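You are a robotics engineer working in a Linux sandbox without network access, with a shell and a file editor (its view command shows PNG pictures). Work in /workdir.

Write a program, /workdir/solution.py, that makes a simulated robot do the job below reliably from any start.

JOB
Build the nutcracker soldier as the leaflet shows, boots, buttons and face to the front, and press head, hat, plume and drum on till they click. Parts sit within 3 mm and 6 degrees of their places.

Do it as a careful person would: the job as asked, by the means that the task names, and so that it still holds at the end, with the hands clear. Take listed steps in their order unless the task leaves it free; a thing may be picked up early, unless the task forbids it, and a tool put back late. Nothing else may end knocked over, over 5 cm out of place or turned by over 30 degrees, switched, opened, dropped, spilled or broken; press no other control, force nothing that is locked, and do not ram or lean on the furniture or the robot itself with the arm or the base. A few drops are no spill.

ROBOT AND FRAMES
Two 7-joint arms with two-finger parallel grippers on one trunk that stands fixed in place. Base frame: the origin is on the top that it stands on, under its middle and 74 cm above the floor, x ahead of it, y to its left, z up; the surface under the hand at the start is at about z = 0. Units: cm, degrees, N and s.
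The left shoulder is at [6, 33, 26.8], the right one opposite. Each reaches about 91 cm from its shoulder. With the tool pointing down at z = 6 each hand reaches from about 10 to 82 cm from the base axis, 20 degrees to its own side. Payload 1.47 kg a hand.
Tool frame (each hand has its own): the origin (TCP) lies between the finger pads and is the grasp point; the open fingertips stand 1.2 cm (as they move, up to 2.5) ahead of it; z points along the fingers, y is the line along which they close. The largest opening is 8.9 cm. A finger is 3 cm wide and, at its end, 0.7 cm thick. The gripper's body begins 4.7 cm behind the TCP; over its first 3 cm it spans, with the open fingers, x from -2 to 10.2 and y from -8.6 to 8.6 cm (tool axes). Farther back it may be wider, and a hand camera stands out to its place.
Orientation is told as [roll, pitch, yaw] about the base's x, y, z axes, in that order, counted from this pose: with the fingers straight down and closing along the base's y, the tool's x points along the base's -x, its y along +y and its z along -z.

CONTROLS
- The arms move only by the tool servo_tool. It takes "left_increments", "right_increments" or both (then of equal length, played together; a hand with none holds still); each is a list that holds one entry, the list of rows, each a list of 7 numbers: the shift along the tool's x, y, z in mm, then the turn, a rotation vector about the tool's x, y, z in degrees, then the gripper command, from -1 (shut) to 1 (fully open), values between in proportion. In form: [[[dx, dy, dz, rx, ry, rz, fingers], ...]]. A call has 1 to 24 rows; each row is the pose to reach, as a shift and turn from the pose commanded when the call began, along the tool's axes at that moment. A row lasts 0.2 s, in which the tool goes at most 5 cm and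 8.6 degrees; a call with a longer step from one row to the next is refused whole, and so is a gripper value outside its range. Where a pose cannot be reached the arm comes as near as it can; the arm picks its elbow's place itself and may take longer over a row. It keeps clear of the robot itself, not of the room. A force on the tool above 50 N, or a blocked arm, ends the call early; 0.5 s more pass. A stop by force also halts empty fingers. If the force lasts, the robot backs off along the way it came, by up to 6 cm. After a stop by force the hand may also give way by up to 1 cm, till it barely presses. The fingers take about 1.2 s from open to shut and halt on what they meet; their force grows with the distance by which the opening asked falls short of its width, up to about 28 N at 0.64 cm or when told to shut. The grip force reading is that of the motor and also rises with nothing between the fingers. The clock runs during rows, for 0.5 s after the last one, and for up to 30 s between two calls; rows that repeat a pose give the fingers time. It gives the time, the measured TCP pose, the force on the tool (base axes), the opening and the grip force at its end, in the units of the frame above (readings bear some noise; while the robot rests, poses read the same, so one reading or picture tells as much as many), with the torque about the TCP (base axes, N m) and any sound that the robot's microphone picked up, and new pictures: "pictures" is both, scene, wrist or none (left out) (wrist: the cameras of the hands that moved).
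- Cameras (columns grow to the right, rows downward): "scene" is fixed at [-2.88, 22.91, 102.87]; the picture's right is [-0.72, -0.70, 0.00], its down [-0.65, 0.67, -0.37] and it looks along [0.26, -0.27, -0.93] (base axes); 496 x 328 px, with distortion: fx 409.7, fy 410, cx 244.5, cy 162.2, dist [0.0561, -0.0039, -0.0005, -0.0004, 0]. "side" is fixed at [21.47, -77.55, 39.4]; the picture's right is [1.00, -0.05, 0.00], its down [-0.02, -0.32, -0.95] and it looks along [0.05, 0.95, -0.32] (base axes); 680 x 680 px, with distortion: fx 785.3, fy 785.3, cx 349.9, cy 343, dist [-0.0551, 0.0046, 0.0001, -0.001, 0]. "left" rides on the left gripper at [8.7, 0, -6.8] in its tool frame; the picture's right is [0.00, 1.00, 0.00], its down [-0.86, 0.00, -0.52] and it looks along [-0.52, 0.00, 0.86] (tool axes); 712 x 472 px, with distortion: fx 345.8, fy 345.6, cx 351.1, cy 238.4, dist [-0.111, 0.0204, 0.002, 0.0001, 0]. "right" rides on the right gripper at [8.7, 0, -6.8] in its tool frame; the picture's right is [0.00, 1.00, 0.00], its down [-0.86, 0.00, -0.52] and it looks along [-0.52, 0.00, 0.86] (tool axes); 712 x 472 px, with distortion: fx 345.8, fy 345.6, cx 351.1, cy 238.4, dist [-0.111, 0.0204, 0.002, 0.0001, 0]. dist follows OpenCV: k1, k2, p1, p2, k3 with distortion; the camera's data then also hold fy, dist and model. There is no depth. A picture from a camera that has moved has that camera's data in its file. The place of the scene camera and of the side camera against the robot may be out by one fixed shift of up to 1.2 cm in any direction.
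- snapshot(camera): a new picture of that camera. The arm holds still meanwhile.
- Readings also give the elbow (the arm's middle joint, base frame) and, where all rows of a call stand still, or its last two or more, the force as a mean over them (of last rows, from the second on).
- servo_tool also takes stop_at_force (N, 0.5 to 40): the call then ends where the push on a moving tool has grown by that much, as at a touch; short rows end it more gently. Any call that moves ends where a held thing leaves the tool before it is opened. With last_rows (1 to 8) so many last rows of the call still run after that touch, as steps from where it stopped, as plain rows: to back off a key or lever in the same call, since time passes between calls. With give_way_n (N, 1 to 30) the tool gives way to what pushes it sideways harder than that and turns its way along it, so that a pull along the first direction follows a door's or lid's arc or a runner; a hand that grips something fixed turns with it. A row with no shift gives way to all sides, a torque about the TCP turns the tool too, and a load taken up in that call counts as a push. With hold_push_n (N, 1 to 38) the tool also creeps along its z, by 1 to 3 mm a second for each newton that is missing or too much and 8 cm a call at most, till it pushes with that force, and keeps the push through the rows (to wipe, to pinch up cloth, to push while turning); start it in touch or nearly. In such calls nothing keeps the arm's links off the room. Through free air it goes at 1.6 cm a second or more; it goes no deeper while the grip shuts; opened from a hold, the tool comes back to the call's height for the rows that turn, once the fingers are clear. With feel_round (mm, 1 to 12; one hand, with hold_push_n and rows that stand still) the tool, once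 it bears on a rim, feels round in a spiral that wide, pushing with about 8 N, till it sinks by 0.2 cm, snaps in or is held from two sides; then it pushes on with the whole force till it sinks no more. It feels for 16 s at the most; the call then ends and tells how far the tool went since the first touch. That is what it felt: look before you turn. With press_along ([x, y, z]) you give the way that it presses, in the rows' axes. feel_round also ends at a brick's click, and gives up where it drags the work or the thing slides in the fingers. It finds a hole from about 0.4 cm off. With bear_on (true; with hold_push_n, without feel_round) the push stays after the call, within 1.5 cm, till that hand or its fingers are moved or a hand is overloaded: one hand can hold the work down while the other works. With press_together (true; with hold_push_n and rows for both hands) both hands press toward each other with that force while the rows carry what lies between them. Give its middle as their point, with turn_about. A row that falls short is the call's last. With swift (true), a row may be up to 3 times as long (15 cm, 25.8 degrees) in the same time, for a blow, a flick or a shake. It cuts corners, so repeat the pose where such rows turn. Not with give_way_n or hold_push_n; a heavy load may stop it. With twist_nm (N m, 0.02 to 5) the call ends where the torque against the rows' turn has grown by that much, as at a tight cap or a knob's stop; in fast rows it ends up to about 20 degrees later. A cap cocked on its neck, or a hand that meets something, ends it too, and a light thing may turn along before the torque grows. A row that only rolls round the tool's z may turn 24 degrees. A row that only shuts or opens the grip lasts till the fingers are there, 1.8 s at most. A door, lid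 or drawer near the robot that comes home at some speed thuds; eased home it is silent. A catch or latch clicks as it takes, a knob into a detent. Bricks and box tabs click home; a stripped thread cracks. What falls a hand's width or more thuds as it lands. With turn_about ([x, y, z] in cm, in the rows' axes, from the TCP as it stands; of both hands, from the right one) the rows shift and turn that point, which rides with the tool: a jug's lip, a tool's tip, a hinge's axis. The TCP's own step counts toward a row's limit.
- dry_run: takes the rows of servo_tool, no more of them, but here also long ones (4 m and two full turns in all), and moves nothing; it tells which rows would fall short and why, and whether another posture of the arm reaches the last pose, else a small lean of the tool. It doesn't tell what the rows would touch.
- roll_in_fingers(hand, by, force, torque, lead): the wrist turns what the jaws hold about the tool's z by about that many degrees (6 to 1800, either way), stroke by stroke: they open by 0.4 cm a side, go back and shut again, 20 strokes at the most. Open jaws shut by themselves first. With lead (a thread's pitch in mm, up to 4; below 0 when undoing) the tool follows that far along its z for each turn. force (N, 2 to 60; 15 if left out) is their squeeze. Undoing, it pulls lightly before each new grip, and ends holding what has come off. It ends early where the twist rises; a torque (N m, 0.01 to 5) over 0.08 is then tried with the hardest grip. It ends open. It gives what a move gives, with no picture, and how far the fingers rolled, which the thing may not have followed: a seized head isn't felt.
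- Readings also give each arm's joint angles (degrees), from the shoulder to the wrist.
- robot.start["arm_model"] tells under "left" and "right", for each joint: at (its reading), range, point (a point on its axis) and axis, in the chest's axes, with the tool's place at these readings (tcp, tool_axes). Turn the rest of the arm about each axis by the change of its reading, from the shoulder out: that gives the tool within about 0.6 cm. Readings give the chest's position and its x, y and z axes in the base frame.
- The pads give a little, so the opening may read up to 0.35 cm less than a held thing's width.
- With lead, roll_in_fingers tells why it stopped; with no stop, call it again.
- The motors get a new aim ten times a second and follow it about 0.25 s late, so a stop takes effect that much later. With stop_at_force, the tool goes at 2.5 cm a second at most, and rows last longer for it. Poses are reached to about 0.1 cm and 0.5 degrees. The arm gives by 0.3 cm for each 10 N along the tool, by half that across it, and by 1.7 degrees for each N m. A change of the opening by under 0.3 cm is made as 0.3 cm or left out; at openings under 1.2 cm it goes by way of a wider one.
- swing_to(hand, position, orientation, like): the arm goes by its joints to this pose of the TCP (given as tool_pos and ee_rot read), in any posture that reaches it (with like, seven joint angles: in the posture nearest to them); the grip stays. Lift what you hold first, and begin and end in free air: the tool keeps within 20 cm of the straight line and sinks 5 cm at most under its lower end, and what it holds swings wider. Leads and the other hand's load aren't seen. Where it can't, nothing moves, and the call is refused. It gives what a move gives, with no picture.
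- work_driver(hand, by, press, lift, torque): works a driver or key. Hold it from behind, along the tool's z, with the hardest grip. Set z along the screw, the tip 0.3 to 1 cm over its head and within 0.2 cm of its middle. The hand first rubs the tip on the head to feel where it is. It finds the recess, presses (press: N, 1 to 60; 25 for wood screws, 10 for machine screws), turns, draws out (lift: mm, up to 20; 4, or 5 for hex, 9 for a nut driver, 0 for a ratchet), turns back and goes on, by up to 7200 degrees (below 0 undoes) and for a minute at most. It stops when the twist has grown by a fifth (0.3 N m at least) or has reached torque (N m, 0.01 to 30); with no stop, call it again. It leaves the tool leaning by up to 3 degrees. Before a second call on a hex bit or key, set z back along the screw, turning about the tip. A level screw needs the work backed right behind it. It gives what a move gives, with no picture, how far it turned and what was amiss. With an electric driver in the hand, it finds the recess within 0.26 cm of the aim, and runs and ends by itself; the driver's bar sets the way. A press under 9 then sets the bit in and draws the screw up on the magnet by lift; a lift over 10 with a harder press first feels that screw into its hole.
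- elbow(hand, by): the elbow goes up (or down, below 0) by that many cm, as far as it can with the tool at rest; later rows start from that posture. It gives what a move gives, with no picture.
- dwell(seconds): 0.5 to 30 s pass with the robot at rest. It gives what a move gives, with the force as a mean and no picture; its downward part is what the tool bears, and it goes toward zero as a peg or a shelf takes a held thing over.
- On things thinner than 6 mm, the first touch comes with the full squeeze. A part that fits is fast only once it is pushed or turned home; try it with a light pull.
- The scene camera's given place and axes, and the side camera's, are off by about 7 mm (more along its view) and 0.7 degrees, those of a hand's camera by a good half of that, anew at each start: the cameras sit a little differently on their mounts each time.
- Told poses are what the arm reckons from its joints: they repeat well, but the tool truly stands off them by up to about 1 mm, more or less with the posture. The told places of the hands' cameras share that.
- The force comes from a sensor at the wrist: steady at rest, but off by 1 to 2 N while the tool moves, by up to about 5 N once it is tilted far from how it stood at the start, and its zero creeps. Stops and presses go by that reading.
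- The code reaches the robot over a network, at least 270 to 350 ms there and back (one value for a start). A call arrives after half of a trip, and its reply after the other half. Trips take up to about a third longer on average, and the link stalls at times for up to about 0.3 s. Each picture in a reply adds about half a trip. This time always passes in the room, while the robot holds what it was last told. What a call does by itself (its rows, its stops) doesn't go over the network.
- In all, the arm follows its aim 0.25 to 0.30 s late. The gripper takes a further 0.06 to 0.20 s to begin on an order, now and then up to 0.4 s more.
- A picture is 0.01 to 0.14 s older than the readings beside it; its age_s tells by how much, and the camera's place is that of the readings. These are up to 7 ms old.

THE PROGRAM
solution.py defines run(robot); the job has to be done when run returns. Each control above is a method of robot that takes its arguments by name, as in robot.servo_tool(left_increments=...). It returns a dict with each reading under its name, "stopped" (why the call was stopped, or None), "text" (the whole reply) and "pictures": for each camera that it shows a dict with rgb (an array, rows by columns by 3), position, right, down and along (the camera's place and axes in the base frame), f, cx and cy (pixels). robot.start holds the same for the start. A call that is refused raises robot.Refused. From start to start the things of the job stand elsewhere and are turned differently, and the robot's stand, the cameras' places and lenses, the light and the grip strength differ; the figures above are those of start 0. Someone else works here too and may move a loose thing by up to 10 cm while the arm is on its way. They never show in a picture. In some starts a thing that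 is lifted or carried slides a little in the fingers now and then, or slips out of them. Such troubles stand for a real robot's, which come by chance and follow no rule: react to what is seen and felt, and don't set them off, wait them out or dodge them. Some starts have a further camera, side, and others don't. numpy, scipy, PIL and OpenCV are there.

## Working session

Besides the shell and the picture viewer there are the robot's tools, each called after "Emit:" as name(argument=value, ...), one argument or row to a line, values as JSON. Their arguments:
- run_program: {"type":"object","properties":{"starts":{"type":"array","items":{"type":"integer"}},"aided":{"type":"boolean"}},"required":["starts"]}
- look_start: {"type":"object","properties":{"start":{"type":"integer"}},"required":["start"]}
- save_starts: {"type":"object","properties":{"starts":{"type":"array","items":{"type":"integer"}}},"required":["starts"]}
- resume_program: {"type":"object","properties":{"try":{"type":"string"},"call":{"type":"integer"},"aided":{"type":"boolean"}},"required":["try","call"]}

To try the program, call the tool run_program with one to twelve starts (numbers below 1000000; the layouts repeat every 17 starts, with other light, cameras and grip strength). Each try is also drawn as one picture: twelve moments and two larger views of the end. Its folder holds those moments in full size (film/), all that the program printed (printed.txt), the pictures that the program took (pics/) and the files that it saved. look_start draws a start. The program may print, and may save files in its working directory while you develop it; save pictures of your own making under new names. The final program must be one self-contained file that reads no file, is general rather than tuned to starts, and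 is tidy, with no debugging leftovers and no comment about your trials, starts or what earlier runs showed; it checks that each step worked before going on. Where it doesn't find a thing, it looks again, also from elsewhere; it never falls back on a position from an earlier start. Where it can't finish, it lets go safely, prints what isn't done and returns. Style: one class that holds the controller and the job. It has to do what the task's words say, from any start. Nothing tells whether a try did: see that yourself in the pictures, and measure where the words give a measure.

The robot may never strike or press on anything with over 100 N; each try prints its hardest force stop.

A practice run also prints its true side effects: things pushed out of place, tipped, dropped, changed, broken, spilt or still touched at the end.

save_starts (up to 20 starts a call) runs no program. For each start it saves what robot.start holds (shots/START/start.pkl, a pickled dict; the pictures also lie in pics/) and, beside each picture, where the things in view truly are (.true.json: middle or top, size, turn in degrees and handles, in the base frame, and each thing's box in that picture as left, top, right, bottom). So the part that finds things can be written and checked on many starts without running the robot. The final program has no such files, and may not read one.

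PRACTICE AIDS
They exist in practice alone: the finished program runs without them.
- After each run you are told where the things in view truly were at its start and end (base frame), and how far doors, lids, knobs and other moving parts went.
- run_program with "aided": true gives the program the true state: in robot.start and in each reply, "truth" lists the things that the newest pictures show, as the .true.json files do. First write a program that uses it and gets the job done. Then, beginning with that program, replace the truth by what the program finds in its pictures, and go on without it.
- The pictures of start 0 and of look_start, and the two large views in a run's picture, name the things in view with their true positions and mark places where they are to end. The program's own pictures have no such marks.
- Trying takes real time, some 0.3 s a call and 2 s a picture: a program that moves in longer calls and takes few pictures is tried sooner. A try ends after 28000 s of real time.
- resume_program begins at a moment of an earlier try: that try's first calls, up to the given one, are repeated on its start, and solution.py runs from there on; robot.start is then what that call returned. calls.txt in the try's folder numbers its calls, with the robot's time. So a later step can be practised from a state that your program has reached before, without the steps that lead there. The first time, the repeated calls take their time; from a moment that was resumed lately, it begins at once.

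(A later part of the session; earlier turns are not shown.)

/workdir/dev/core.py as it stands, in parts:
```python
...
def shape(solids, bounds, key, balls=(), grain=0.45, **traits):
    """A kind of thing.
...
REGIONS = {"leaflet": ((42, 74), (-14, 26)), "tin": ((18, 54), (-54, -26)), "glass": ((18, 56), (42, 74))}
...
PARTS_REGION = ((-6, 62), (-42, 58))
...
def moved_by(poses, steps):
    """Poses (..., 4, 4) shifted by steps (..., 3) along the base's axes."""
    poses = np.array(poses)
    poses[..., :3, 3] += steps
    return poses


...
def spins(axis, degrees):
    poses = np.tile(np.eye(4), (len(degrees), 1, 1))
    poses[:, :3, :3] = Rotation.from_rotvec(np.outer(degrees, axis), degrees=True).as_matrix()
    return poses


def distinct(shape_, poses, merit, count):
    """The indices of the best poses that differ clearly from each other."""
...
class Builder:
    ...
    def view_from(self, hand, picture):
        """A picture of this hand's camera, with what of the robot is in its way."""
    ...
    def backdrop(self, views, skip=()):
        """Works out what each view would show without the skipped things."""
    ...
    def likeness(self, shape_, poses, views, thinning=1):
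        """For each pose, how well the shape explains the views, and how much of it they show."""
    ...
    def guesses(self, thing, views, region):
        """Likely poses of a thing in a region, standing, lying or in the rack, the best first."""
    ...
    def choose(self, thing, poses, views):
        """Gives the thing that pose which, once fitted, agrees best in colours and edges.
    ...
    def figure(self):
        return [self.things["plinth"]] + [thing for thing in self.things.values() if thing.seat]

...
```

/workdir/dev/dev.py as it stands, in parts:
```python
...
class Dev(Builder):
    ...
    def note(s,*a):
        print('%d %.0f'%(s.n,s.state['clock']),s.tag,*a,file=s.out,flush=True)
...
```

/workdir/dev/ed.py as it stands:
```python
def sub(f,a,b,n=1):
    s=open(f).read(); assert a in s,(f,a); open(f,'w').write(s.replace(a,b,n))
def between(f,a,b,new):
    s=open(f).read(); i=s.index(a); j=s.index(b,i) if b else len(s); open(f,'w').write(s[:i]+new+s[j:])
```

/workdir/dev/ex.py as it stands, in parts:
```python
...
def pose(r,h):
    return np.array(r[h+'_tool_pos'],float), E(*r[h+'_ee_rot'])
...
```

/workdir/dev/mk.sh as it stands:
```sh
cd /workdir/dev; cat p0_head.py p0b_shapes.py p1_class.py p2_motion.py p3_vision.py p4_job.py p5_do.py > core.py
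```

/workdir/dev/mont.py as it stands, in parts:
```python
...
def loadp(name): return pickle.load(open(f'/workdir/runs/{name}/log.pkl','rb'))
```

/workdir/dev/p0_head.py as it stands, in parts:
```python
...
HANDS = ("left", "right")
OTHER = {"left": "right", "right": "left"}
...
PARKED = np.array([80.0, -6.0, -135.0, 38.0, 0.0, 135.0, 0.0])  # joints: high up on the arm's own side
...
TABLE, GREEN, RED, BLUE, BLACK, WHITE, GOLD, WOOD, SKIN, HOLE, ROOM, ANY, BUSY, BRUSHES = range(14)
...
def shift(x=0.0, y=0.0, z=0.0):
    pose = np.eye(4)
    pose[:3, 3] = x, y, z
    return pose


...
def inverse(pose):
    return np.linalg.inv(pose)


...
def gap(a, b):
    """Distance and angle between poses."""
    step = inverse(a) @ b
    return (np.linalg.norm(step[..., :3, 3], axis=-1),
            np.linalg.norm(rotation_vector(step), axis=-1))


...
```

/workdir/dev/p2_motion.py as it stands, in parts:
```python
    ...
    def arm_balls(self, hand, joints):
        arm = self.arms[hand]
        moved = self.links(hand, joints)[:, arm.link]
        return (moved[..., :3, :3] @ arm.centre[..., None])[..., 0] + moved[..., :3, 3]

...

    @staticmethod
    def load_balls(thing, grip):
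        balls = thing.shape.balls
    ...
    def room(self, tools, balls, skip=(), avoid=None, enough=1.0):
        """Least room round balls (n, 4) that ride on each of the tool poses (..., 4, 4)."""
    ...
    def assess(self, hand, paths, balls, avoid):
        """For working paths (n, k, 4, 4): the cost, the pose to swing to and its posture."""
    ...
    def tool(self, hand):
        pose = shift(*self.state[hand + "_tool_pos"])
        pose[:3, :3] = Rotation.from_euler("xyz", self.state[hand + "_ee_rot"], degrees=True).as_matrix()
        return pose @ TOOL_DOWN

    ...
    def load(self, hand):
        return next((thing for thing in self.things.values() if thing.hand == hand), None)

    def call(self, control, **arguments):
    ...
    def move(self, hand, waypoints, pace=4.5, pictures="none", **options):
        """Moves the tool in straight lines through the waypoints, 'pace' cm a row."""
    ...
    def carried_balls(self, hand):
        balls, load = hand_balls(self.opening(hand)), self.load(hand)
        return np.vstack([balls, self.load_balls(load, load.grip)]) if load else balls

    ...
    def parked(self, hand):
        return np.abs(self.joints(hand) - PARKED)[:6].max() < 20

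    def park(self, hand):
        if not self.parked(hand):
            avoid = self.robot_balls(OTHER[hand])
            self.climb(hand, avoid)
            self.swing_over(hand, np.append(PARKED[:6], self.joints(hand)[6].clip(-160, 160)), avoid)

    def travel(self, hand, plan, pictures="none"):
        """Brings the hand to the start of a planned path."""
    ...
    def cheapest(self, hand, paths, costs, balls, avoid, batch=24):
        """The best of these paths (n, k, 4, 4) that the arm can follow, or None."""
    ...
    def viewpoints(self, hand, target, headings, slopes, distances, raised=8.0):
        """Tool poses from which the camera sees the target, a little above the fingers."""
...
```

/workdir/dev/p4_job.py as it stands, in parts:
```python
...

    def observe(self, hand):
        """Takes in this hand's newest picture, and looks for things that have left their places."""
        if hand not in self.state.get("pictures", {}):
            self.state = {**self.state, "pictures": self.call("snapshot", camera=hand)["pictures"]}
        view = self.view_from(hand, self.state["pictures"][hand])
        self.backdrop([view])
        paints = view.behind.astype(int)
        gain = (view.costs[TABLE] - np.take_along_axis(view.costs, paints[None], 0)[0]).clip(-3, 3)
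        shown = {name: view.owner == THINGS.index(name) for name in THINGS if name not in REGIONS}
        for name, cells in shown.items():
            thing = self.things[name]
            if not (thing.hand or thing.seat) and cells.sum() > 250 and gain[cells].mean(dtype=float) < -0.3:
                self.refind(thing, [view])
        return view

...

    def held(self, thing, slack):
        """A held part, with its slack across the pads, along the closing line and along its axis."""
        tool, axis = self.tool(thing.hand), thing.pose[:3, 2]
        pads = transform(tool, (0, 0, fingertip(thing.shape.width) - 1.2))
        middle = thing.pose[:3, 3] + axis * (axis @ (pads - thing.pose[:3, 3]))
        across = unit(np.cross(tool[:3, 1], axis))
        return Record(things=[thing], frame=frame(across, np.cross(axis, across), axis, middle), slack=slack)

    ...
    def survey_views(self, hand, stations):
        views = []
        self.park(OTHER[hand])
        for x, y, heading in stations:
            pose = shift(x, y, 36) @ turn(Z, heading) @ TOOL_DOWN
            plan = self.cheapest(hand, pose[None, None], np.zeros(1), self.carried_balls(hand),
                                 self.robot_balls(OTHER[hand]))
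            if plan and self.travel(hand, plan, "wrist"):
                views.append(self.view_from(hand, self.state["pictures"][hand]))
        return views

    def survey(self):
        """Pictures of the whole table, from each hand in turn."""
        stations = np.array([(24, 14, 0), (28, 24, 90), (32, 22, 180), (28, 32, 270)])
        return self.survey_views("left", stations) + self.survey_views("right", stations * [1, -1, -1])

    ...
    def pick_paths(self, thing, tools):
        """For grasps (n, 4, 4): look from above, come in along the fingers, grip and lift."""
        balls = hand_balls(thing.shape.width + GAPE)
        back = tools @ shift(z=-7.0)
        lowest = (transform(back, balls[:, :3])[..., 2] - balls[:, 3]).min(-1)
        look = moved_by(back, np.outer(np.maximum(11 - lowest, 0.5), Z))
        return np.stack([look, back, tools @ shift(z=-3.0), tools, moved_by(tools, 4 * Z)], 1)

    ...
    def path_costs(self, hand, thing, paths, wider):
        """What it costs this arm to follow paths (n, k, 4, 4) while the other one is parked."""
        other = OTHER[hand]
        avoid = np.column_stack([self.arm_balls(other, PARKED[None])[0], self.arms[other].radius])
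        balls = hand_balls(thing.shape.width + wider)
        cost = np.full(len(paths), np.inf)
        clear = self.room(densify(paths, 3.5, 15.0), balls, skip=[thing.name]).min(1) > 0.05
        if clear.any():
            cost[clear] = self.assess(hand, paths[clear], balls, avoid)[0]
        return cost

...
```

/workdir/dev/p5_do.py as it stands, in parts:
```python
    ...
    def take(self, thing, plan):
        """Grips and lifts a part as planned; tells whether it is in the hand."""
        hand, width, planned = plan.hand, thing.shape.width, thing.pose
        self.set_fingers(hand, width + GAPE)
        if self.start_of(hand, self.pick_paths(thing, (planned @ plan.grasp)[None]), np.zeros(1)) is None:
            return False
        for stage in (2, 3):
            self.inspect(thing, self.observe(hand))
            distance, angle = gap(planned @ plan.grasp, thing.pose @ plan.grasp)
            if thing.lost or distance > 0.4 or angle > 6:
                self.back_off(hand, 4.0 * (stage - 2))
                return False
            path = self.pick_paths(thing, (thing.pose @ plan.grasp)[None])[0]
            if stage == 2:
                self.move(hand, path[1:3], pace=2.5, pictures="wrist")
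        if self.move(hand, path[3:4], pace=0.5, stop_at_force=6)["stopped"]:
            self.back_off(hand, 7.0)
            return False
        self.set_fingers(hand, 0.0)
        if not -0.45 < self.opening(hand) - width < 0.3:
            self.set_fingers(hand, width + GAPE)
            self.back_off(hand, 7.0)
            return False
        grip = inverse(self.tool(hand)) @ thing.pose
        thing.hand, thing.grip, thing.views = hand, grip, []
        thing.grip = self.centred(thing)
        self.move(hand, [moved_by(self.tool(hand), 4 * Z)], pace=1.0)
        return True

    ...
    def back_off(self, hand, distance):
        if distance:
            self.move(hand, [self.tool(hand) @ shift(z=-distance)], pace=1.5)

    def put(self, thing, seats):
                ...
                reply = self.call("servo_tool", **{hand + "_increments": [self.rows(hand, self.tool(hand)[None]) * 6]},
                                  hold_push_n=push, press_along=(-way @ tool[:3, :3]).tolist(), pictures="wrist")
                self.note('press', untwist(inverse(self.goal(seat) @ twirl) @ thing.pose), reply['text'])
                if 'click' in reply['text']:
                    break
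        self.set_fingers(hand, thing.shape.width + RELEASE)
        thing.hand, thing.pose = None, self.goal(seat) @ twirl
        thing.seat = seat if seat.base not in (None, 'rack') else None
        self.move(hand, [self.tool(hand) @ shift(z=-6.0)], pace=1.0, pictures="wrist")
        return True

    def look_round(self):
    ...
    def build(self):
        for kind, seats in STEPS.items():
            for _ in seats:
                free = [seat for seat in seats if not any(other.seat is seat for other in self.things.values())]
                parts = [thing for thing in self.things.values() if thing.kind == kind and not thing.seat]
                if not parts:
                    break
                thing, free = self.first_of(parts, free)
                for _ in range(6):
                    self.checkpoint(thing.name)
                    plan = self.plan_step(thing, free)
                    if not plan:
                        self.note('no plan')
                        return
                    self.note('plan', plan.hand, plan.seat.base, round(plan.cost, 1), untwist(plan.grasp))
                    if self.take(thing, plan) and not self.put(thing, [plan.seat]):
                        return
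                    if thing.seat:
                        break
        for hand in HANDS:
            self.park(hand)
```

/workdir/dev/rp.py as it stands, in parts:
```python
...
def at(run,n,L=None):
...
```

View /workdir/view/a.png

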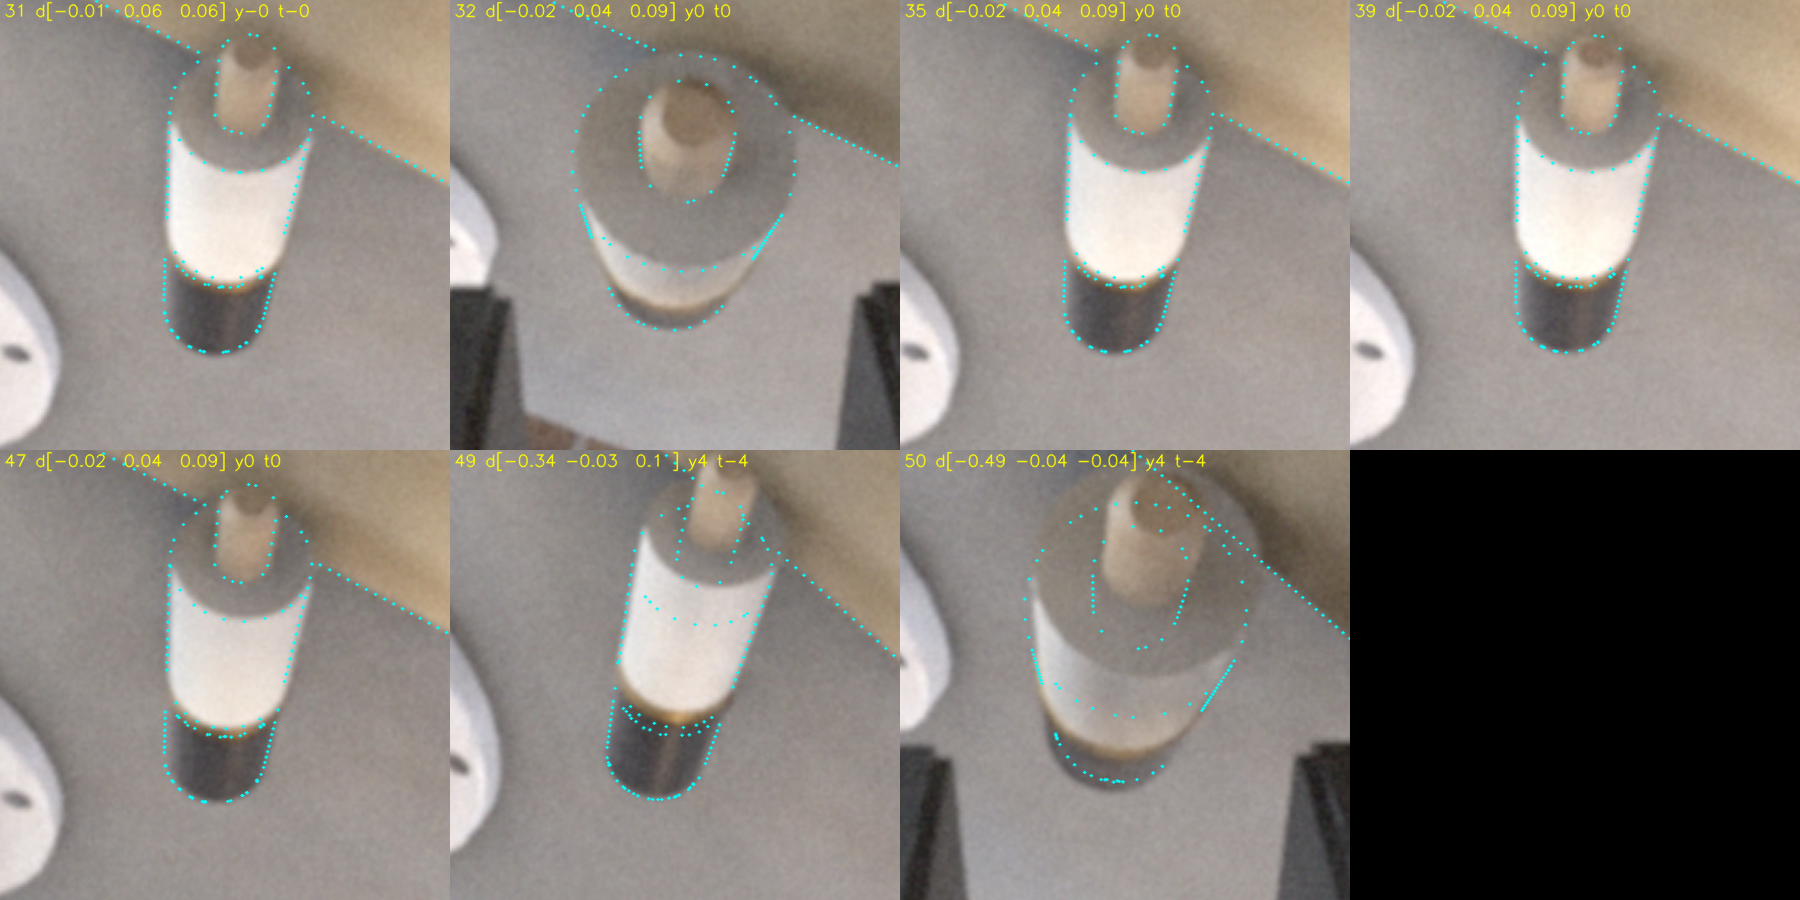

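```bash
cd /workdir/dev; cat > e1.py <<'EOF'
from ed import *
f='p4_job.py'
between(f,'    def observe','    def held','''    def picture(self, hand):
        if hand not in self.state.get("pictures", {}):
            self.state = {**self.state, "pictures": self.call("snapshot", camera=hand)["pictures"]}
        return self.view_from(hand, self.state["pictures"][hand])

    def observe(self, hand):
        """Takes in this hand's newest picture, and notes things that have left their places."""
        view = self.picture(hand)
        self.backdrop([view])
        gain = (view.costs[TABLE] - np.take_along_axis(view.costs, view.behind[None], 0)[0]).clip(-3, 3)
        for number, thing in enumerate(self.things.values()):
            cells = view.owner == number
            if not (thing.hand or thing.seat or thing.name in REGIONS) and cells.sum() > 250:
                thing.lost |= gain[cells].mean(dtype=float) < -0.5
        return view

    def has_moved(self, thing, view):
        """Whether the view shows that a thing is gone from its place, or lies beside it."""
        self.backdrop([view], skip=[thing.name])
        steps = np.array(list(product(np.arange(-3, 3.1, 0.4) + 0.2, np.arange(-3, 3.1, 0.4) + 0.2, [0])))
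        merit, shown = self.likeness(thing.shape, moved_by([thing.pose] * len(steps), steps), [view], 3)
        near = np.abs(steps).max(1) < 0.5
        area = shown[near].mean()
        return area > 100 and merit[near].max() < max(-0.3 * area, merit.max() - 0.4 * area)

    def refind(self, thing, views, within):
        """Looks for a thing round its last place; it stays lost if the views do not show it."""
        last, riders = thing.pose, self.figure()[1:] if thing.name == "plinth" else []
        region = [(max(low, at - within), min(high, at + within)) for (low, high), at in zip(PARTS_REGION, last[:2, 3])]
        self.backdrop(views, skip=[thing.name] + [rider.name for rider in riders]
                      + [other.name for other in self.lost_things()])
        poses = self.guesses(thing, views, region)
        if not thing.shape.tilts:
            poses = poses[:1] @ spins(Z, [0, 180])
            poses = poses[[np.argmin(gap(last, poses)[1])]]
            for rider in riders:
                rider.pose = poses[0] @ inverse(last) @ rider.pose
        thing.lost, thing.views = not self.choose(thing, poses, views), list(views)
        if thing.lost:
            for rider in riders:
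                rider.pose = last @ inverse(thing.pose) @ rider.pose
            thing.pose = last

    def lost_things(self):
        return [thing for thing in self.things.values() if thing.lost]

    def views_of(self, target, headings, slope=55, distance=26):
        """Pictures of a place from these headings, by the loaded hand or else the handier one."""
        views = []
        hands = [hand for hand in HANDS if self.load(hand)] or HANDS
        for heading in headings:
            plans = []
            for hand in hands:
                poses, grid = self.viewpoints(hand, target, heading + np.arange(-45, 46, 15),
                                              (slope, slope + 15), (distance, distance + 5, distance + 12))
                balls = self.carried_balls(hand)
                costs = np.abs(grid - [heading, slope, distance]) @ [1 / 30, 1 / 15, 1 / 6] + self.parked(hand)
                costs[self.room(poses, balls, enough=2.0) < 1.5] = np.inf
                plans.append(self.cheapest(hand, poses[:, None], costs, balls, self.parked_balls(OTHER[hand])))
            plan = min(filter(None, plans), key=lambda each: each.cost, default=None)
            if plan:
                self.park(OTHER[plan.hand])
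                if self.travel(plan.hand, plan, "wrist"):
                    views.append(self.picture(plan.hand))
        return views

    def recover(self):
        """Finds lost things again, near their last places or else anywhere on the table."""
        for thing in self.lost_things():
            views = self.views_of(thing.pose[:3, 3] * [1, 1, 0], (0, 120, 240))
            if len(views) > 1:
                self.refind(thing, views, 13.0)
        if self.lost_things():
            views = self.survey()
            for thing in self.lost_things():
                self.refind(thing, views, 100.0)

    def inspect(self, thing, view):
        """Corrects a loose part's pose with a close view, or notes that it is not there."""
        thing.lost |= self.has_moved(thing, view)
        if not thing.lost:
            thing.views.append(view)
            self.backdrop(thing.views, skip=[thing.name])
            poses = thing.pose @ spins(Z, [0] if thing.shape.turns_freely else np.arange(0, 360, 6))
            merit = self.likeness(thing.shape, poses, thing.views)[0]
            self.choose(thing, poses[np.union1d([0], distinct(thing.shape, poses, merit, 2))], thing.views)

''')
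sub(f,"""        other = OTHER[hand]
        avoid = np.column_stack([self.arm_balls(other, PARKED[None])[0], self.arms[other].radius])
""","")
sub(f,"self.assess(hand, paths[clear], balls, avoid)[0]","self.assess(hand, paths[clear], balls, self.parked_balls(OTHER[hand]))[0]")
sub(f,"""views.append(self.view_from(hand, self.state["pictures"][hand]))""","views.append(self.picture(hand))")
f='p2_motion.py'
sub(f,"""    @staticmethod
    def load_balls""","""    def parked_balls(self, hand):
        return np.column_stack([self.arm_balls(hand, PARKED[None])[0], self.arms[hand].radius])

    @staticmethod
    def load_balls""")
f='p5_do.py'
between(f,"        for stage in (2, 3):","        if self.move(hand, path[3:4]","""        self.inspect(thing, self.observe(hand))
        distance, angle = gap(planned @ plan.grasp, thing.pose @ plan.grasp)
        self.note('inspect', distance, angle, [t.name for t in self.lost_things()])
        if self.lost_things() or distance > 0.4 or angle > 6:
            return False
        path = self.pick_paths(thing, (thing.pose @ plan.grasp)[None])[0]
        self.move(hand, path[1:3], pace=2.5, pictures="wrist")
        thing.lost = self.has_moved(thing, self.picture(hand))
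        if thing.lost:
            self.note('moved late')
            self.back_off(hand, 4.0)
            return False
""")
sub(f,"""                    plan = self.plan_step""","""                    self.recover()
                    plan = self.plan_step""")
sub(f,"""        self.move(hand, [self.tool(hand) @ shift(z=-6.0)], pace=1.0, pictures="wrist")
""","""        self.move(hand, [self.tool(hand) @ shift(z=-6.0)], pace=1.0, pictures="wrist")
        thing.lost = not thing.seat
""")
EOF
python e1.py; sh mk.sh; cat > tm.py <<'EOF'
from rp import *
run,name=sys.argv[1],sys.argv[2].replace('_',' '); L=loadp(run)
for n in sys.argv[3:]:
    b,v,r=at(run,int(n),L); t=b.things[name]; P=t.pose; o=[]
    for d in (0,.4,.8,1.5,5):
        t.pose=shift(d*.6,-d*.8)@P; o.append(int(b.has_moved(t,v)))
    print(n,o)
EOF
export OMP_NUM_THREADS=1 OPENBLAS_NUM_THREADS=1; python tm.py 007_start5 one_leg 31 32; python tm.py 007_start12 one_leg 32 33
```

```text
31 [0, 0, 0, 1, 1]
32 [1, 1, 1, 1, 1]
32 [0, 0, 0, 1, 1]
33 [0, 0, 0, 1, 1]
```

Emit:
run_program(
  starts=[12,5],
  aided=true,
)

```text
start 12: the program ran to its end; ended at 583 s after 206 calls; force stops 0; side effects: none; picture: runs/009_start12/film.png
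truly, at the start (base frame, cm): nutcracker plinth middle [38.0, -0.9, 1.6], turned 2.0 degrees; booted leg middle [30.1, 18.5, 2.8], turned 41.0 degrees; booted leg middle [52.9, 33.1, 4.8], turned 140.0 degrees; soldier coat middle [21.5, -7.9, 3.9], turned -105.0 degrees; soldier arm middle [21.3, 34.7, 3.7], turned -50.0 degrees; soldier arm middle [46.2, 11.4, 3.7], turned 32.0 degrees; gilt staff middle [43.7, 24.1, 8.3], turned -90.0 degrees; soldier head middle [17.4, -16.4, 2.6], turned -105.0 degrees; soldier hat middle [45.2, -12.6, 1.9], turned -88.0 degrees; hat plume middle [43.5, 30.0, 3.2], turned -90.0 degrees; toy drum middle [26.6, -20.9, 1.4], turned -83.0 degrees; art brush middle [44.8, 56.5, 12.5], turned 5.0 degrees; art brush middle [45.5, 55.5, 12.6], turned 8.0 degrees; art brush middle [44.0, 53.2, 12.6], turned -72.0 degrees; art brush middle [45.0, 53.8, 12.6], turned -40.0 degrees; tall glass middle [43.3, 55.1, 7.5], turned -90.0 degrees
truly, at the end (base frame, cm): nutcracker plinth middle [38.0, -1.2, 1.6], turned 2.0 degrees; booted leg middle [39.3, -0.8, 5.3], turned 1.0 degrees; booted leg middle [36.8, -0.9, 5.3], turned 4.0 degrees; soldier coat middle [38.0, -0.4, 12.7], turned 3.0 degrees; soldier arm middle [35.3, -0.5, 11.6], turned -176.0 degrees; soldier arm middle [47.2, 6.4, 0.7], turned -23.0 degrees; gilt staff middle [32.5, -2.6, 8.2], turned 164.0 degrees; soldier head middle [38.0, -0.6, 17.8], turned 2.0 degrees; soldier hat middle [38.0, -0.4, 20.9], turned -63.0 degrees; hat plume middle [38.0, -0.4, 23.6], turned 4.0 degrees; toy drum middle [42.4, -3.8, 3.2], turned -173.0 degrees
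clock 583 real 704

start 5: the program ran to its end; ended at 641 s after 229 calls; force stops 0; side effects: none; picture: runs/009_start5/film.png
truly, at the start (base frame, cm): nutcracker plinth middle [35.5, -1.6, 1.6], turned -51.0 degrees; booted leg middle [18.5, 26.1, 2.3], turned 108.0 degrees; booted leg middle [45.1, 18.5, 4.8], turned 63.0 degrees; soldier coat middle [31.8, -35.5, 3.9], turned -39.0 degrees; soldier arm middle [15.0, 4.2, 3.7], turned -111.0 degrees; soldier arm middle [17.7, 17.1, 3.7], turned -109.0 degrees; gilt staff middle [38.1, 22.3, 8.3], turned -90.0 degrees; soldier head middle [24.2, -16.5, 2.6], turned -78.0 degrees; soldier hat middle [21.1, -6.4, 1.9], turned -91.0 degrees; hat plume middle [38.2, 28.3, 3.2], turned -90.0 degrees; toy drum middle [36.0, -18.3, 1.4], turned -80.0 degrees; nutcracker leaflet middle [58.3, 2.9, 13.3], turned -89.0 degrees; drying rack middle [31.1, 25.4, 1.2], turned -90.0 degrees; art brush middle [39.0, 48.2, 12.6], turned -72.0 degrees; art brush middle [40.0, 48.8, 12.6], turned -40.0 degrees; art brush middle [40.5, 50.5, 12.6], turned 8.0 degrees
truly, at the end (base frame, cm): nutcracker plinth middle [35.7, -1.3, 1.6], turned -50.0 degrees; booted leg middle [35.2, -0.2, 5.3], turned -46.0 degrees; booted leg middle [36.7, -2.0, 5.3], turned -58.0 degrees; soldier coat middle [29.3, -13.0, 2.6], turned 63.0 degrees; soldier arm middle [44.0, -12.1, 0.7], turned 47.0 degrees; soldier arm middle [29.2, 6.6, 2.5], turned -22.0 degrees; gilt staff middle [31.5, 2.0, 8.2], turned -78.0 degrees; soldier head middle [33.5, 13.5, 2.0], turned 13.0 degrees; soldier hat middle [44.7, 20.4, 2.3], turned 89.0 degrees; hat plume middle [31.8, 8.4, 0.7], turned 17.0 degrees; toy drum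 middle [36.3, -6.3, 3.2], turned 164.0 degrees
clock 641 real 730
```

```bash
cd /workdir/runs; grep -v -E '^(left|right|chest)' 009_start12/notes.txt | cut -c1-200
```

```text
14 45 one leg ---
14 45 one leg plan right plinth 2.7 [ -0.27  -1.62   4.9  -91.15 107.67  37.75]
17 77 one leg inspect 0.025693971698229335 0.9915174624189711 []
22 90 one leg grip True base True
22 90 one leg miss [ 1.2   0.05  4.01 -0.23  0.94 -2.97]
23 92 one leg grip True base True
23 92 one leg miss [ 0.03 -0.07  1.69  0.36 -0.07 -1.55]
24 94 one leg grip True base True
24 94 one leg miss [-0.    0.06  1.77 -0.02  0.03 -0.08]
25 96 one leg grip True base True
25 96 one leg miss [-0.04 -0.05  1.66  0.03  0.02 -0.03]
27 100 one leg in [-0.06  0.03  0.86  0.04  0.09  0.04] [ 0.1 -0.4  0.5] None
28 102 one leg in [ 0.07 -0.02  0.43 -0.1  -0.4   0.04] [0.4 0.3 0.6] None
29 104 one leg STOP stopped in row 5 (right hand): the force on the tool changed by as much as was asked; the commanded pose now lies on the row's line, as far along as the tool got
29 104 one leg in [-0.03  0.02  0.03  0.03  0.02  0.07] [0.7 0.2 0.9] stopped in row 5 (right hand): the force on the tool changed by as much as was asked; the commanded pose now lies on the row's lin
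31 108 other leg ---
31 108 other leg plan left plinth 0.8 [ -0.75   0.     6.47 180.    -0.     0.  ]
36 124 other leg inspect 0.0250935106055663 0.23555406262788312 []
42 140 other leg grip True base True
42 140 other leg miss [-1.33  0.16  4.09  0.59 -0.07  0.47]
43 143 other leg grip True base True
43 143 other leg miss [ 0.08 -0.01  1.72  0.25 -0.07  0.41]
44 145 other leg grip True base True
44 145 other leg miss [-0.04 -0.02  1.71 -0.28  0.08  0.59]
45 147 other leg in [ 0.    0.07  0.86  0.02 -0.02 -0.21] [ 0.  -0.3  0. ] None
46 149 other leg in [-0.01 -0.02  0.47  0.02 -0.02 -0.31] [-0.3 -0.6 -0.2] None
47 152 other leg STOP stopped in row 5 (left hand): the force on the tool changed by as much as was asked; the commanded pose now lies on the row's line, as far along as the tool got
47 152 other leg in [ 0.05 -0.02  0.04  0.02 -0.02  0.29] [-0.3 -0.3  0.6] stopped in row 5 (left hand): the force on the tool changed by as much as was asked; the commanded pose now lies on the row's
49 156 coat ---
57 176 coat plan left plinth 0.4 [  -0.19   -0.72    4.82  109.58 -142.8    -0.  ]
61 190 coat inspect 0.0 1.7131703528023543e-15 ['coat']
61 190 coat ---
64 202 coat plan left plinth 0.4 [  -0.19   -0.72    4.82  109.58 -142.8    -0.  ]
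68 216 coat inspect 0.10788023647845832 9.13523325859065 []
68 216 coat ---
68 216 coat plan left plinth 0.4 [   0.19   -0.72    4.82  142.8  -109.58    0.  ]
70 221 coat inspect 0.016506155807716385 0.053678473640624766 []
75 235 coat grip True base True
75 235 coat miss [-0.12  0.07  4.07 -0.19 -0.06  0.13]
76 237 coat grip True base True
76 237 coat miss [ 0.03 -0.02  1.7  -0.15 -0.09  0.01]
77 240 coat in [-0.01  0.03  0.93  0.51  0.19  0.11] [ 0.  -0.3 -0.6] None
78 242 coat in [-0.02 -0.02  0.38 -0.22 -0.21  0.01] [-0.2 -0.4 -0.6] None
79 244 coat in [ 0.03 -0.02  0.04 -0.    0.16  0.01] [-0.5  0.1  2.5] None
81 248 one arm ---
87 276 one arm plan right coat 1.4 [  1.05   0.     5.37   0.   180.     0.  ]
92 291 one arm inspect 0.03369588297995142 0.24407777418267507 []
97 304 one arm grip True base True
97 304 one arm miss [ 3.22 -0.12  1.25  0.24 -0.15 -1.1 ]
98 306 one arm grip True base True
98 306 one arm miss [ 1.86  0.04 -0.01 -0.01  0.79  0.19]
99 308 one arm grip True base True
99 308 one arm miss [ 1.98 -0.06  0.06 -0.24  0.03  0.65]
100 310 one arm grip True base True
100 310 one arm miss [ 2.02  0.08 -0.06  0.27 -0.08  0.26]
102 314 one arm in [ 1.12 -0.02 -0.05  0.27 -0.08 -0.24] [ 0.3 -0.5  0.1] None
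103 317 one arm in [ 0.48 -0.02  0.07 -0.13  0.12  0.35] [ 0.2 -0.3 -0.3] None
104 319 one arm in [-0.11  0.07 -0.   -0.13  0.02 -0.15] [-0.1 -0.1 -0.1] None
106 323 other arm ---
106 323 other arm plan right coat 1.4 [  1.05   0.     4.67   0.   180.     0.  ]
110 335 other arm inspect 0.032029802171678314 1.7939343391657459 []
115 346 other arm grip True base True
115 346 other arm miss [ 3.14 -0.04  1.26  0.11  0.18  2.52]
116 348 other arm grip True base True
116 348 other arm miss [ 1.95 -0.05 -0.02  0.28  0.48 -0.94]
117 350 other arm grip True base True
117 350 other arm miss [ 2.   -0.02 -0.05  0.16  0.19 -1.03]
118 352 other arm grip True base True
118 352 other arm miss [ 2.02  0.02  0.04 -0.09 -0.   -0.33]
119 355 other arm in [ 1.11 -0.01  0.01 -0.08 -0.    0.17] [ 0.7 -0.8  1.2] None
120 357 other arm in [ 0.45 -0.04  0.07 -0.08  0.1   0.17] [ 1.5 -0.4  2.4] None
121 359 other arm in [-0.17 -0.04  0.   -0.08  0.1   0.17] [1.8 0.  2.5] None
123 364 head ---
123 364 head plan right coat 1.2 [  0.29   0.17   3.78 -39.   145.55  10.45]
125 371 head inspect 0.036293692735584415 0.09178835823797958 []
130 385 head grip True base True
130 385 head miss [ 0.25 -0.1   3.95 -0.34  0.13  0.46]
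131 387 head grip True base True
131 387 head miss [ 0.04  0.02  1.72 -0.03  0.09  0.24]
132 390 head in [-0.01  0.01  0.94 -0.03  0.09  0.24] [-0.2 -0.4  2.4] None
133 392 head in [-0.    0.06  0.59 -0.01 -0.47 -0.31] [-0.5 -0.6  4.9] None
134 394 head STOP stopped in row 5 (right hand): the force on the tool changed by as much as was asked; the commanded pose now lies on the row's line, as far along as the tool got
134 394 head in [ 0.01  0.05  0.45  0.04 -0.21 -0.21] [-0.5 -0.2  1.1] stopped in row 5 (right hand): the force on the tool changed by as much as was asked; the commanded pose now lies on the row's li
135 396 head press [ 0.03  0.17  0.43  0.22  0.   -0.26] clock: 396.5
136 399 head press [ 0.14  0.35  0.    0.29 -0.3  -0.21] clock: 398.8
heard: snap
137 401 head press [ 0.26  0.46 -0.47  0.47 -0.78  0.14] clock: 401.0
139 406 hat ---
139 406 hat plan right head 0.6 [  0.19   0.72   3.5  142.8  109.58   0.  ]
141 415 hat inspect 0.019277571929342683 2.160484830035145 []
146 428 hat grip True base True
146 428 hat miss [-0.02  0.11  4.09  0.01  0.16  1.39]
147 430 hat grip True base True
147 430 hat miss [ 0.05  0.04  1.71  0.22 -0.03  0.  ]
148 433 hat in [ 0.03 -0.04  0.89  0.12  0.    0.  ] [ 0.2 -0.1 -0.2] None
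149 435 hat in [ 0.04 -0.01  0.44  0.22 -0.03  0.  ] [ 0.3 -0.1 -0.2] None
150 437 hat in [ 0.01  0.01  0.13 -0.44 -0.15  0.  ] [ 0.1 -0.5  3.3] None
151 439 hat press [ 0.07  0.02  0.   -0.44 -0.15  0.  ] clock: 439.1
heard: snap
152 441 hat press [ 0.19  0.11 -0.13 -0.55 -0.54  0.01] clock: 441.4
153 444 hat press [ 0.22  0.17 -1.5  -0.43 -0.47  0.  ] clock: 443.6
155 448 plume ---
155 448 plume plan left hat 2.7 [ -0.53  -0.53   3.96 166.3   68.88   0.  ]
160 464 plume inspect 0.10387722807540899 1.5753020739401442 []
165 478 plume grip True base True
165 478 plume miss [ 0.03  0.04  4.05 -0.22 -0.17 -0.1 ]
166 481 plume grip True base True
166 481 plume miss [-0.06  0.04  1.56  0.31 -0.31  0.61]
167 483 plume grip True base True
167 483 plume miss [ 0.04 -0.    1.55 -0.01  0.15  0.54]
168 484 plume grip True base True
168 484 plume miss [ 0.06 -0.    1.67 -0.17 -0.44  0.41]
170 489 plume STOP stopped in row 6 (left hand): the force on the tool changed by as much as was asked; the commanded pose now lies on the row's line, as far along as the tool got
170 489 plume in [ 0.01 -0.02  1.03  0.05  0.05 -0.09] [-0.1 -0.6  0.2] stopped in row 6 (left hand): the force on the tool changed by as much as was asked; the commanded pose now lies on the row's li
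171 491 plume press [ 0.14 -0.15  0.06 -0.03 -0.3  -0.09] clock: 491.0
heard: snap
172 493 plume press [ 0.29 -0.25 -0.17 -0.04 -0.59 -0.09] clock: 493.2
173 495 plume press [ 0.35 -0.31 -0.18 -0.04 -0.73 -0.09] clock: 495.4
175 500 staff ---
175 500 staff plan left plinth 0.9 [  0.61   1.05  11.07 139.3   80.43 -37.33]
177 508 staff inspect 0.030264127643665522 0.6276381911552795 []
182 522 staff grip True base True
182 522 staff miss [ 0.93  0.48  3.94 -0.87  0.39  2.01]
183 524 staff grip True base True
183 524 staff miss [-0.06  0.11  1.73  0.33  0.27 -0.04]
184 527 staff in [-0.01 -0.07  0.94 -0.16 -0.14  0.  ] [ 0.4 -1.1  1.2] None
185 529 staff in [ 0.03 -0.04  0.34 -0.25 -0.09  0.  ] [ 0.7 -0.9  1. ] None
186 531 staff in [ 0.03  0.02 -0.09  0.23 -0.08 -0.04] [ 0.2 -0.5  1.1] None
188 535 drum ---
188 535 drum plan left plinth 1.9 [   0.87   -0.23    3.54 -168.77   22.22   45.22]
190 544 drum inspect 0.11910665936078091 1.9134290846790232 []
195 556 drum grip True base True
195 556 drum miss [ 0.83  0.96  4.2   0.32  0.6  -0.01]
196 559 drum grip True base True
196 559 drum miss [ 0.06 -0.    1.65  0.16 -0.35 -0.2 ]
197 561 drum in [ 0.01 -0.03  0.83  0.2   0.15 -0.15] [-0.3 -1.2  0.4] None
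198 563 drum in [ 0.06  0.03  0.46 -0.18 -0.26  0.09] [-0.5 -1.1  0.4] None
199 565 drum STOP stopped in row 5 (left hand): the force on the tool changed by as much as was asked; the commanded pose now lies on the row's line, as far along as the tool got
199 565 drum in [0.01 0.04 0.17 0.06 0.29 0.05] [-0.8 -1.1  1.3] stopped in row 5 (left hand): the force on the tool changed by as much as was asked; the commanded pose now lies on the row's line, as 
200 568 drum press [0.1  0.08 0.02 0.17 0.37 0.2 ] clock: 567.5
heard: snap
201 570 drum press [0.15 0.13 0.02 0.28 0.44 0.15] clock: 569.7
202 572 drum press [0.22 0.2  0.04 0.47 0.49 0.25] clock: 571.9
```

View /workdir/runs/009_start12/film.png

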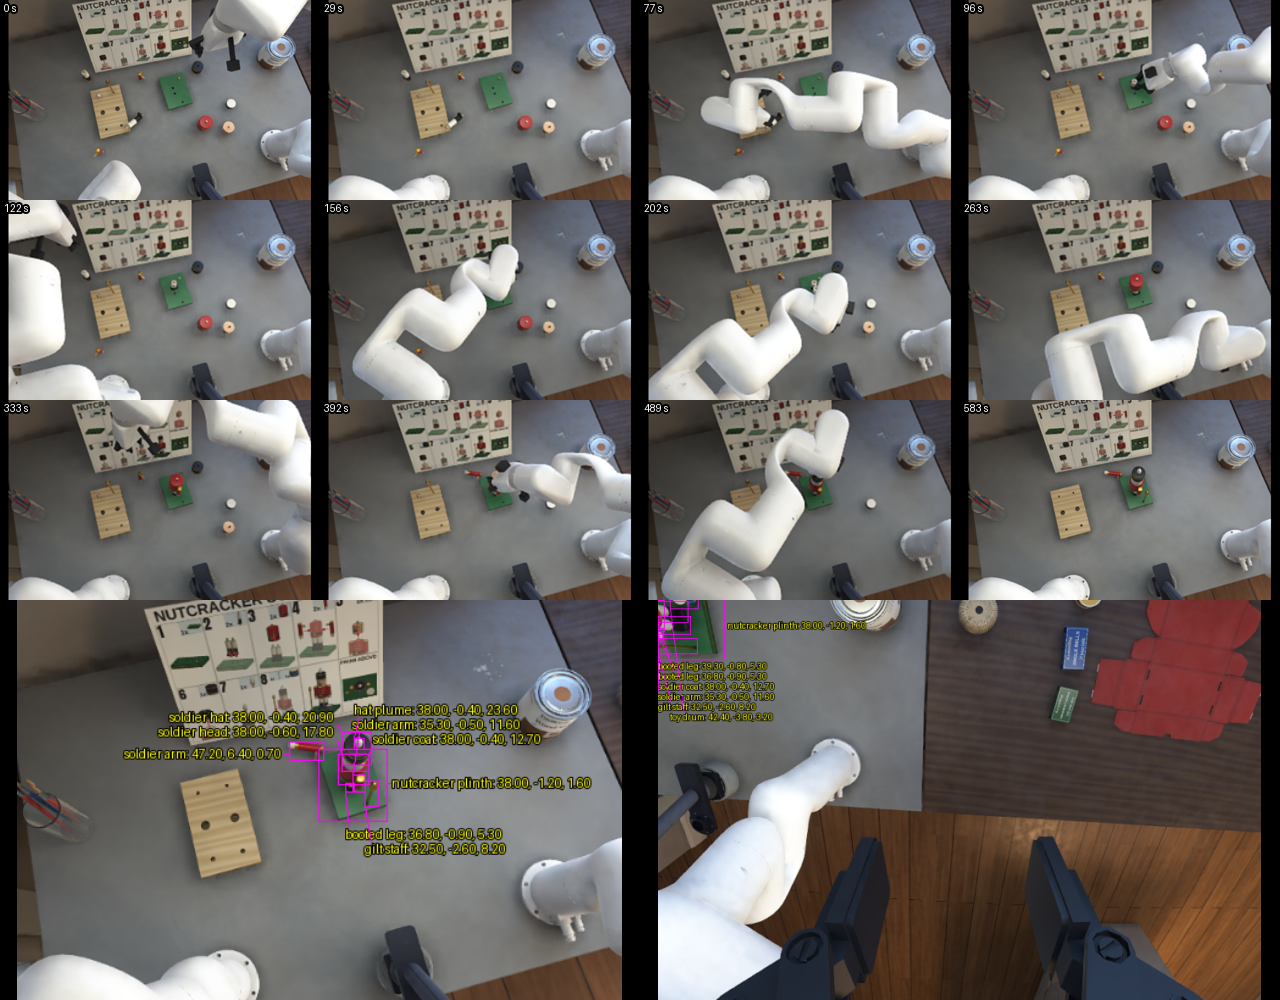

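```bash
cd /workdir/dev; export OMP_NUM_THREADS=1 OPENBLAS_NUM_THREADS=1; grep -v -E '^(left|right|chest)' ../runs/009_start5/notes.txt | cut -c1-110 | sed -n '1,62p'; H=115 Z=5 python rp.py 009_start12 other_arm 115 118 119 120 121 123 100 104
```

```text
13 39 one leg ---
13 39 one leg plan left plinth 4.2 [ -0.4    1.44   4.9  115.84 -88.06  47.98]
17 77 one leg inspect 0.07081053535921782 1.6968543093300703 []
18 80 one leg moved late
19 81 one leg ---
24 97 one leg plan left plinth 3.8 [ -0.43   1.43   4.9  116.88 -87.05  48.42]
26 103 one leg inspect 0.009349759729481955 0.5294830030746474 []
27 106 one leg moved late
28 107 one leg ---
33 123 one leg plan left plinth 3.8 [ -0.36   1.45   4.9  114.38 -89.44  47.38]
35 129 one leg inspect 0.03512397777839481 1.0245322773763894 []
42 147 one leg grip True base True
42 147 one leg miss [-1.24  0.04  4.09 -0.02  0.21 -0.24]
43 150 one leg grip True base True
43 150 one leg miss [ 0.02  0.    1.74 -0.03  0.28 -0.5 ]
44 152 one leg grip True base True
44 152 one leg miss [ 0.05  0.01  1.64 -0.03 -0.11  0.02]
45 153 one leg grip True base True
45 153 one leg miss [-0.08 -0.06  1.74  0.01 -0.17 -0.03]
47 157 one leg in [-0.01  0.03  0.83  0.1   0.29 -0.05] [-2.3  0.3 -0.3] None
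48 159 one leg in [ 0.03  0.01  0.36  0.01 -0.17 -0.03] [-2.3  0.6 -0.2] None
49 161 one leg in [ 0.04  0.03  0.08 -0.09 -0.19 -0.03] [-2.4  0.4  2.7] None
51 166 other leg ---
54 179 other leg plan left plinth 0.6 [  0.6   -0.     8.27 180.    -0.     0.  ]
56 187 other leg inspect 0.2923483789612219 28.20453678600576 []
56 187 other leg ---
56 187 other leg plan left plinth 0.5 [  1.01  -0.27   6.47 178.46 -23.49   0.  ]
58 193 other leg inspect 0.628379145785415 34.892947834075706 []
58 193 other leg ---
58 193 other leg plan left plinth 0.5 [  0.27  -0.     7.33 178.46  -0.    23.49]
60 200 other leg inspect 0.06893855151030501 11.941783471978818 []
60 200 other leg ---
60 200 other leg plan left plinth 0.6 [  0.27  -0.     7.33 178.46  -0.    23.49]
62 206 other leg inspect 0.05561812166136163 12.858652657631657 []
62 206 other leg ---
62 206 other leg plan left plinth 0.6 [  0.27  -0.     7.33 178.46  -0.    23.49]
64 212 other leg inspect 0.003489626024723365 0.8451218907336102 []
69 226 other leg grip True base True
69 226 other leg miss [ 1.16  0.01  4.04 -0.37  0.09 -0.45]
70 229 other leg grip True base True
70 229 other leg miss [ 0.08  0.01  1.69 -0.03 -0.4  -1.79]
71 232 other leg in [ 0.   -0.06  0.98  0.05  0.1   0.14] [ 0.  -0.5 -0.3] None
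72 234 other leg in [-0.03 -0.    0.37  0.05  0.1   0.14] [ 0.3 -0.2 -0.4] None
73 236 other leg in [ 0.03 -0.03  0.   -0.52 -0.22  0.18] [-0.8  0.4  2.3] None
75 240 coat ---
78 255 coat plan left plinth 0.6 [  -0.24   -0.42    4.78   83.33 -144.33   10.97]
81 266 coat inspect 0.055486719365075224 2.7756362012000033 []
86 278 coat grip True base True
86 278 coat miss [ 0.02  0.03  4.22 -0.11 -0.02 -0.6 ]
87 281 coat grip True base True
87 281 coat miss [ 0.04 -0.03  1.65 -0.    0.21 -1.77]
88 283 coat grip True base True
88 283 coat miss [-0.06  0.    1.73 -0.04  0.22 -0.99]
89 285 coat grip True base True
89 285 coat miss [ 0.03  0.01  1.68  0.45  0.13 -1.24]
90 288 coat STOP stopped in row 7 (left hand): the force on the tool changed by as much as was asked; the comm
90 288 coat in [ 0.08  0.01  1.32 -0.03 -0.17 -0.21] [-1.3  0.   0.2] stopped in row 7 (left hand): the force 
92 292 one arm ---
92 292 one arm plan right coat 1.4 [  1.05   0.     5.37   0.   180.     0.  ]
97 313 one arm inspect 0.027799029806713886 0.4091849098532289 []
102 327 one arm grip True base False
102 327 one arm miss [ 3.07 -0.86  1.23 -0.27  0.25 -6.35]
```

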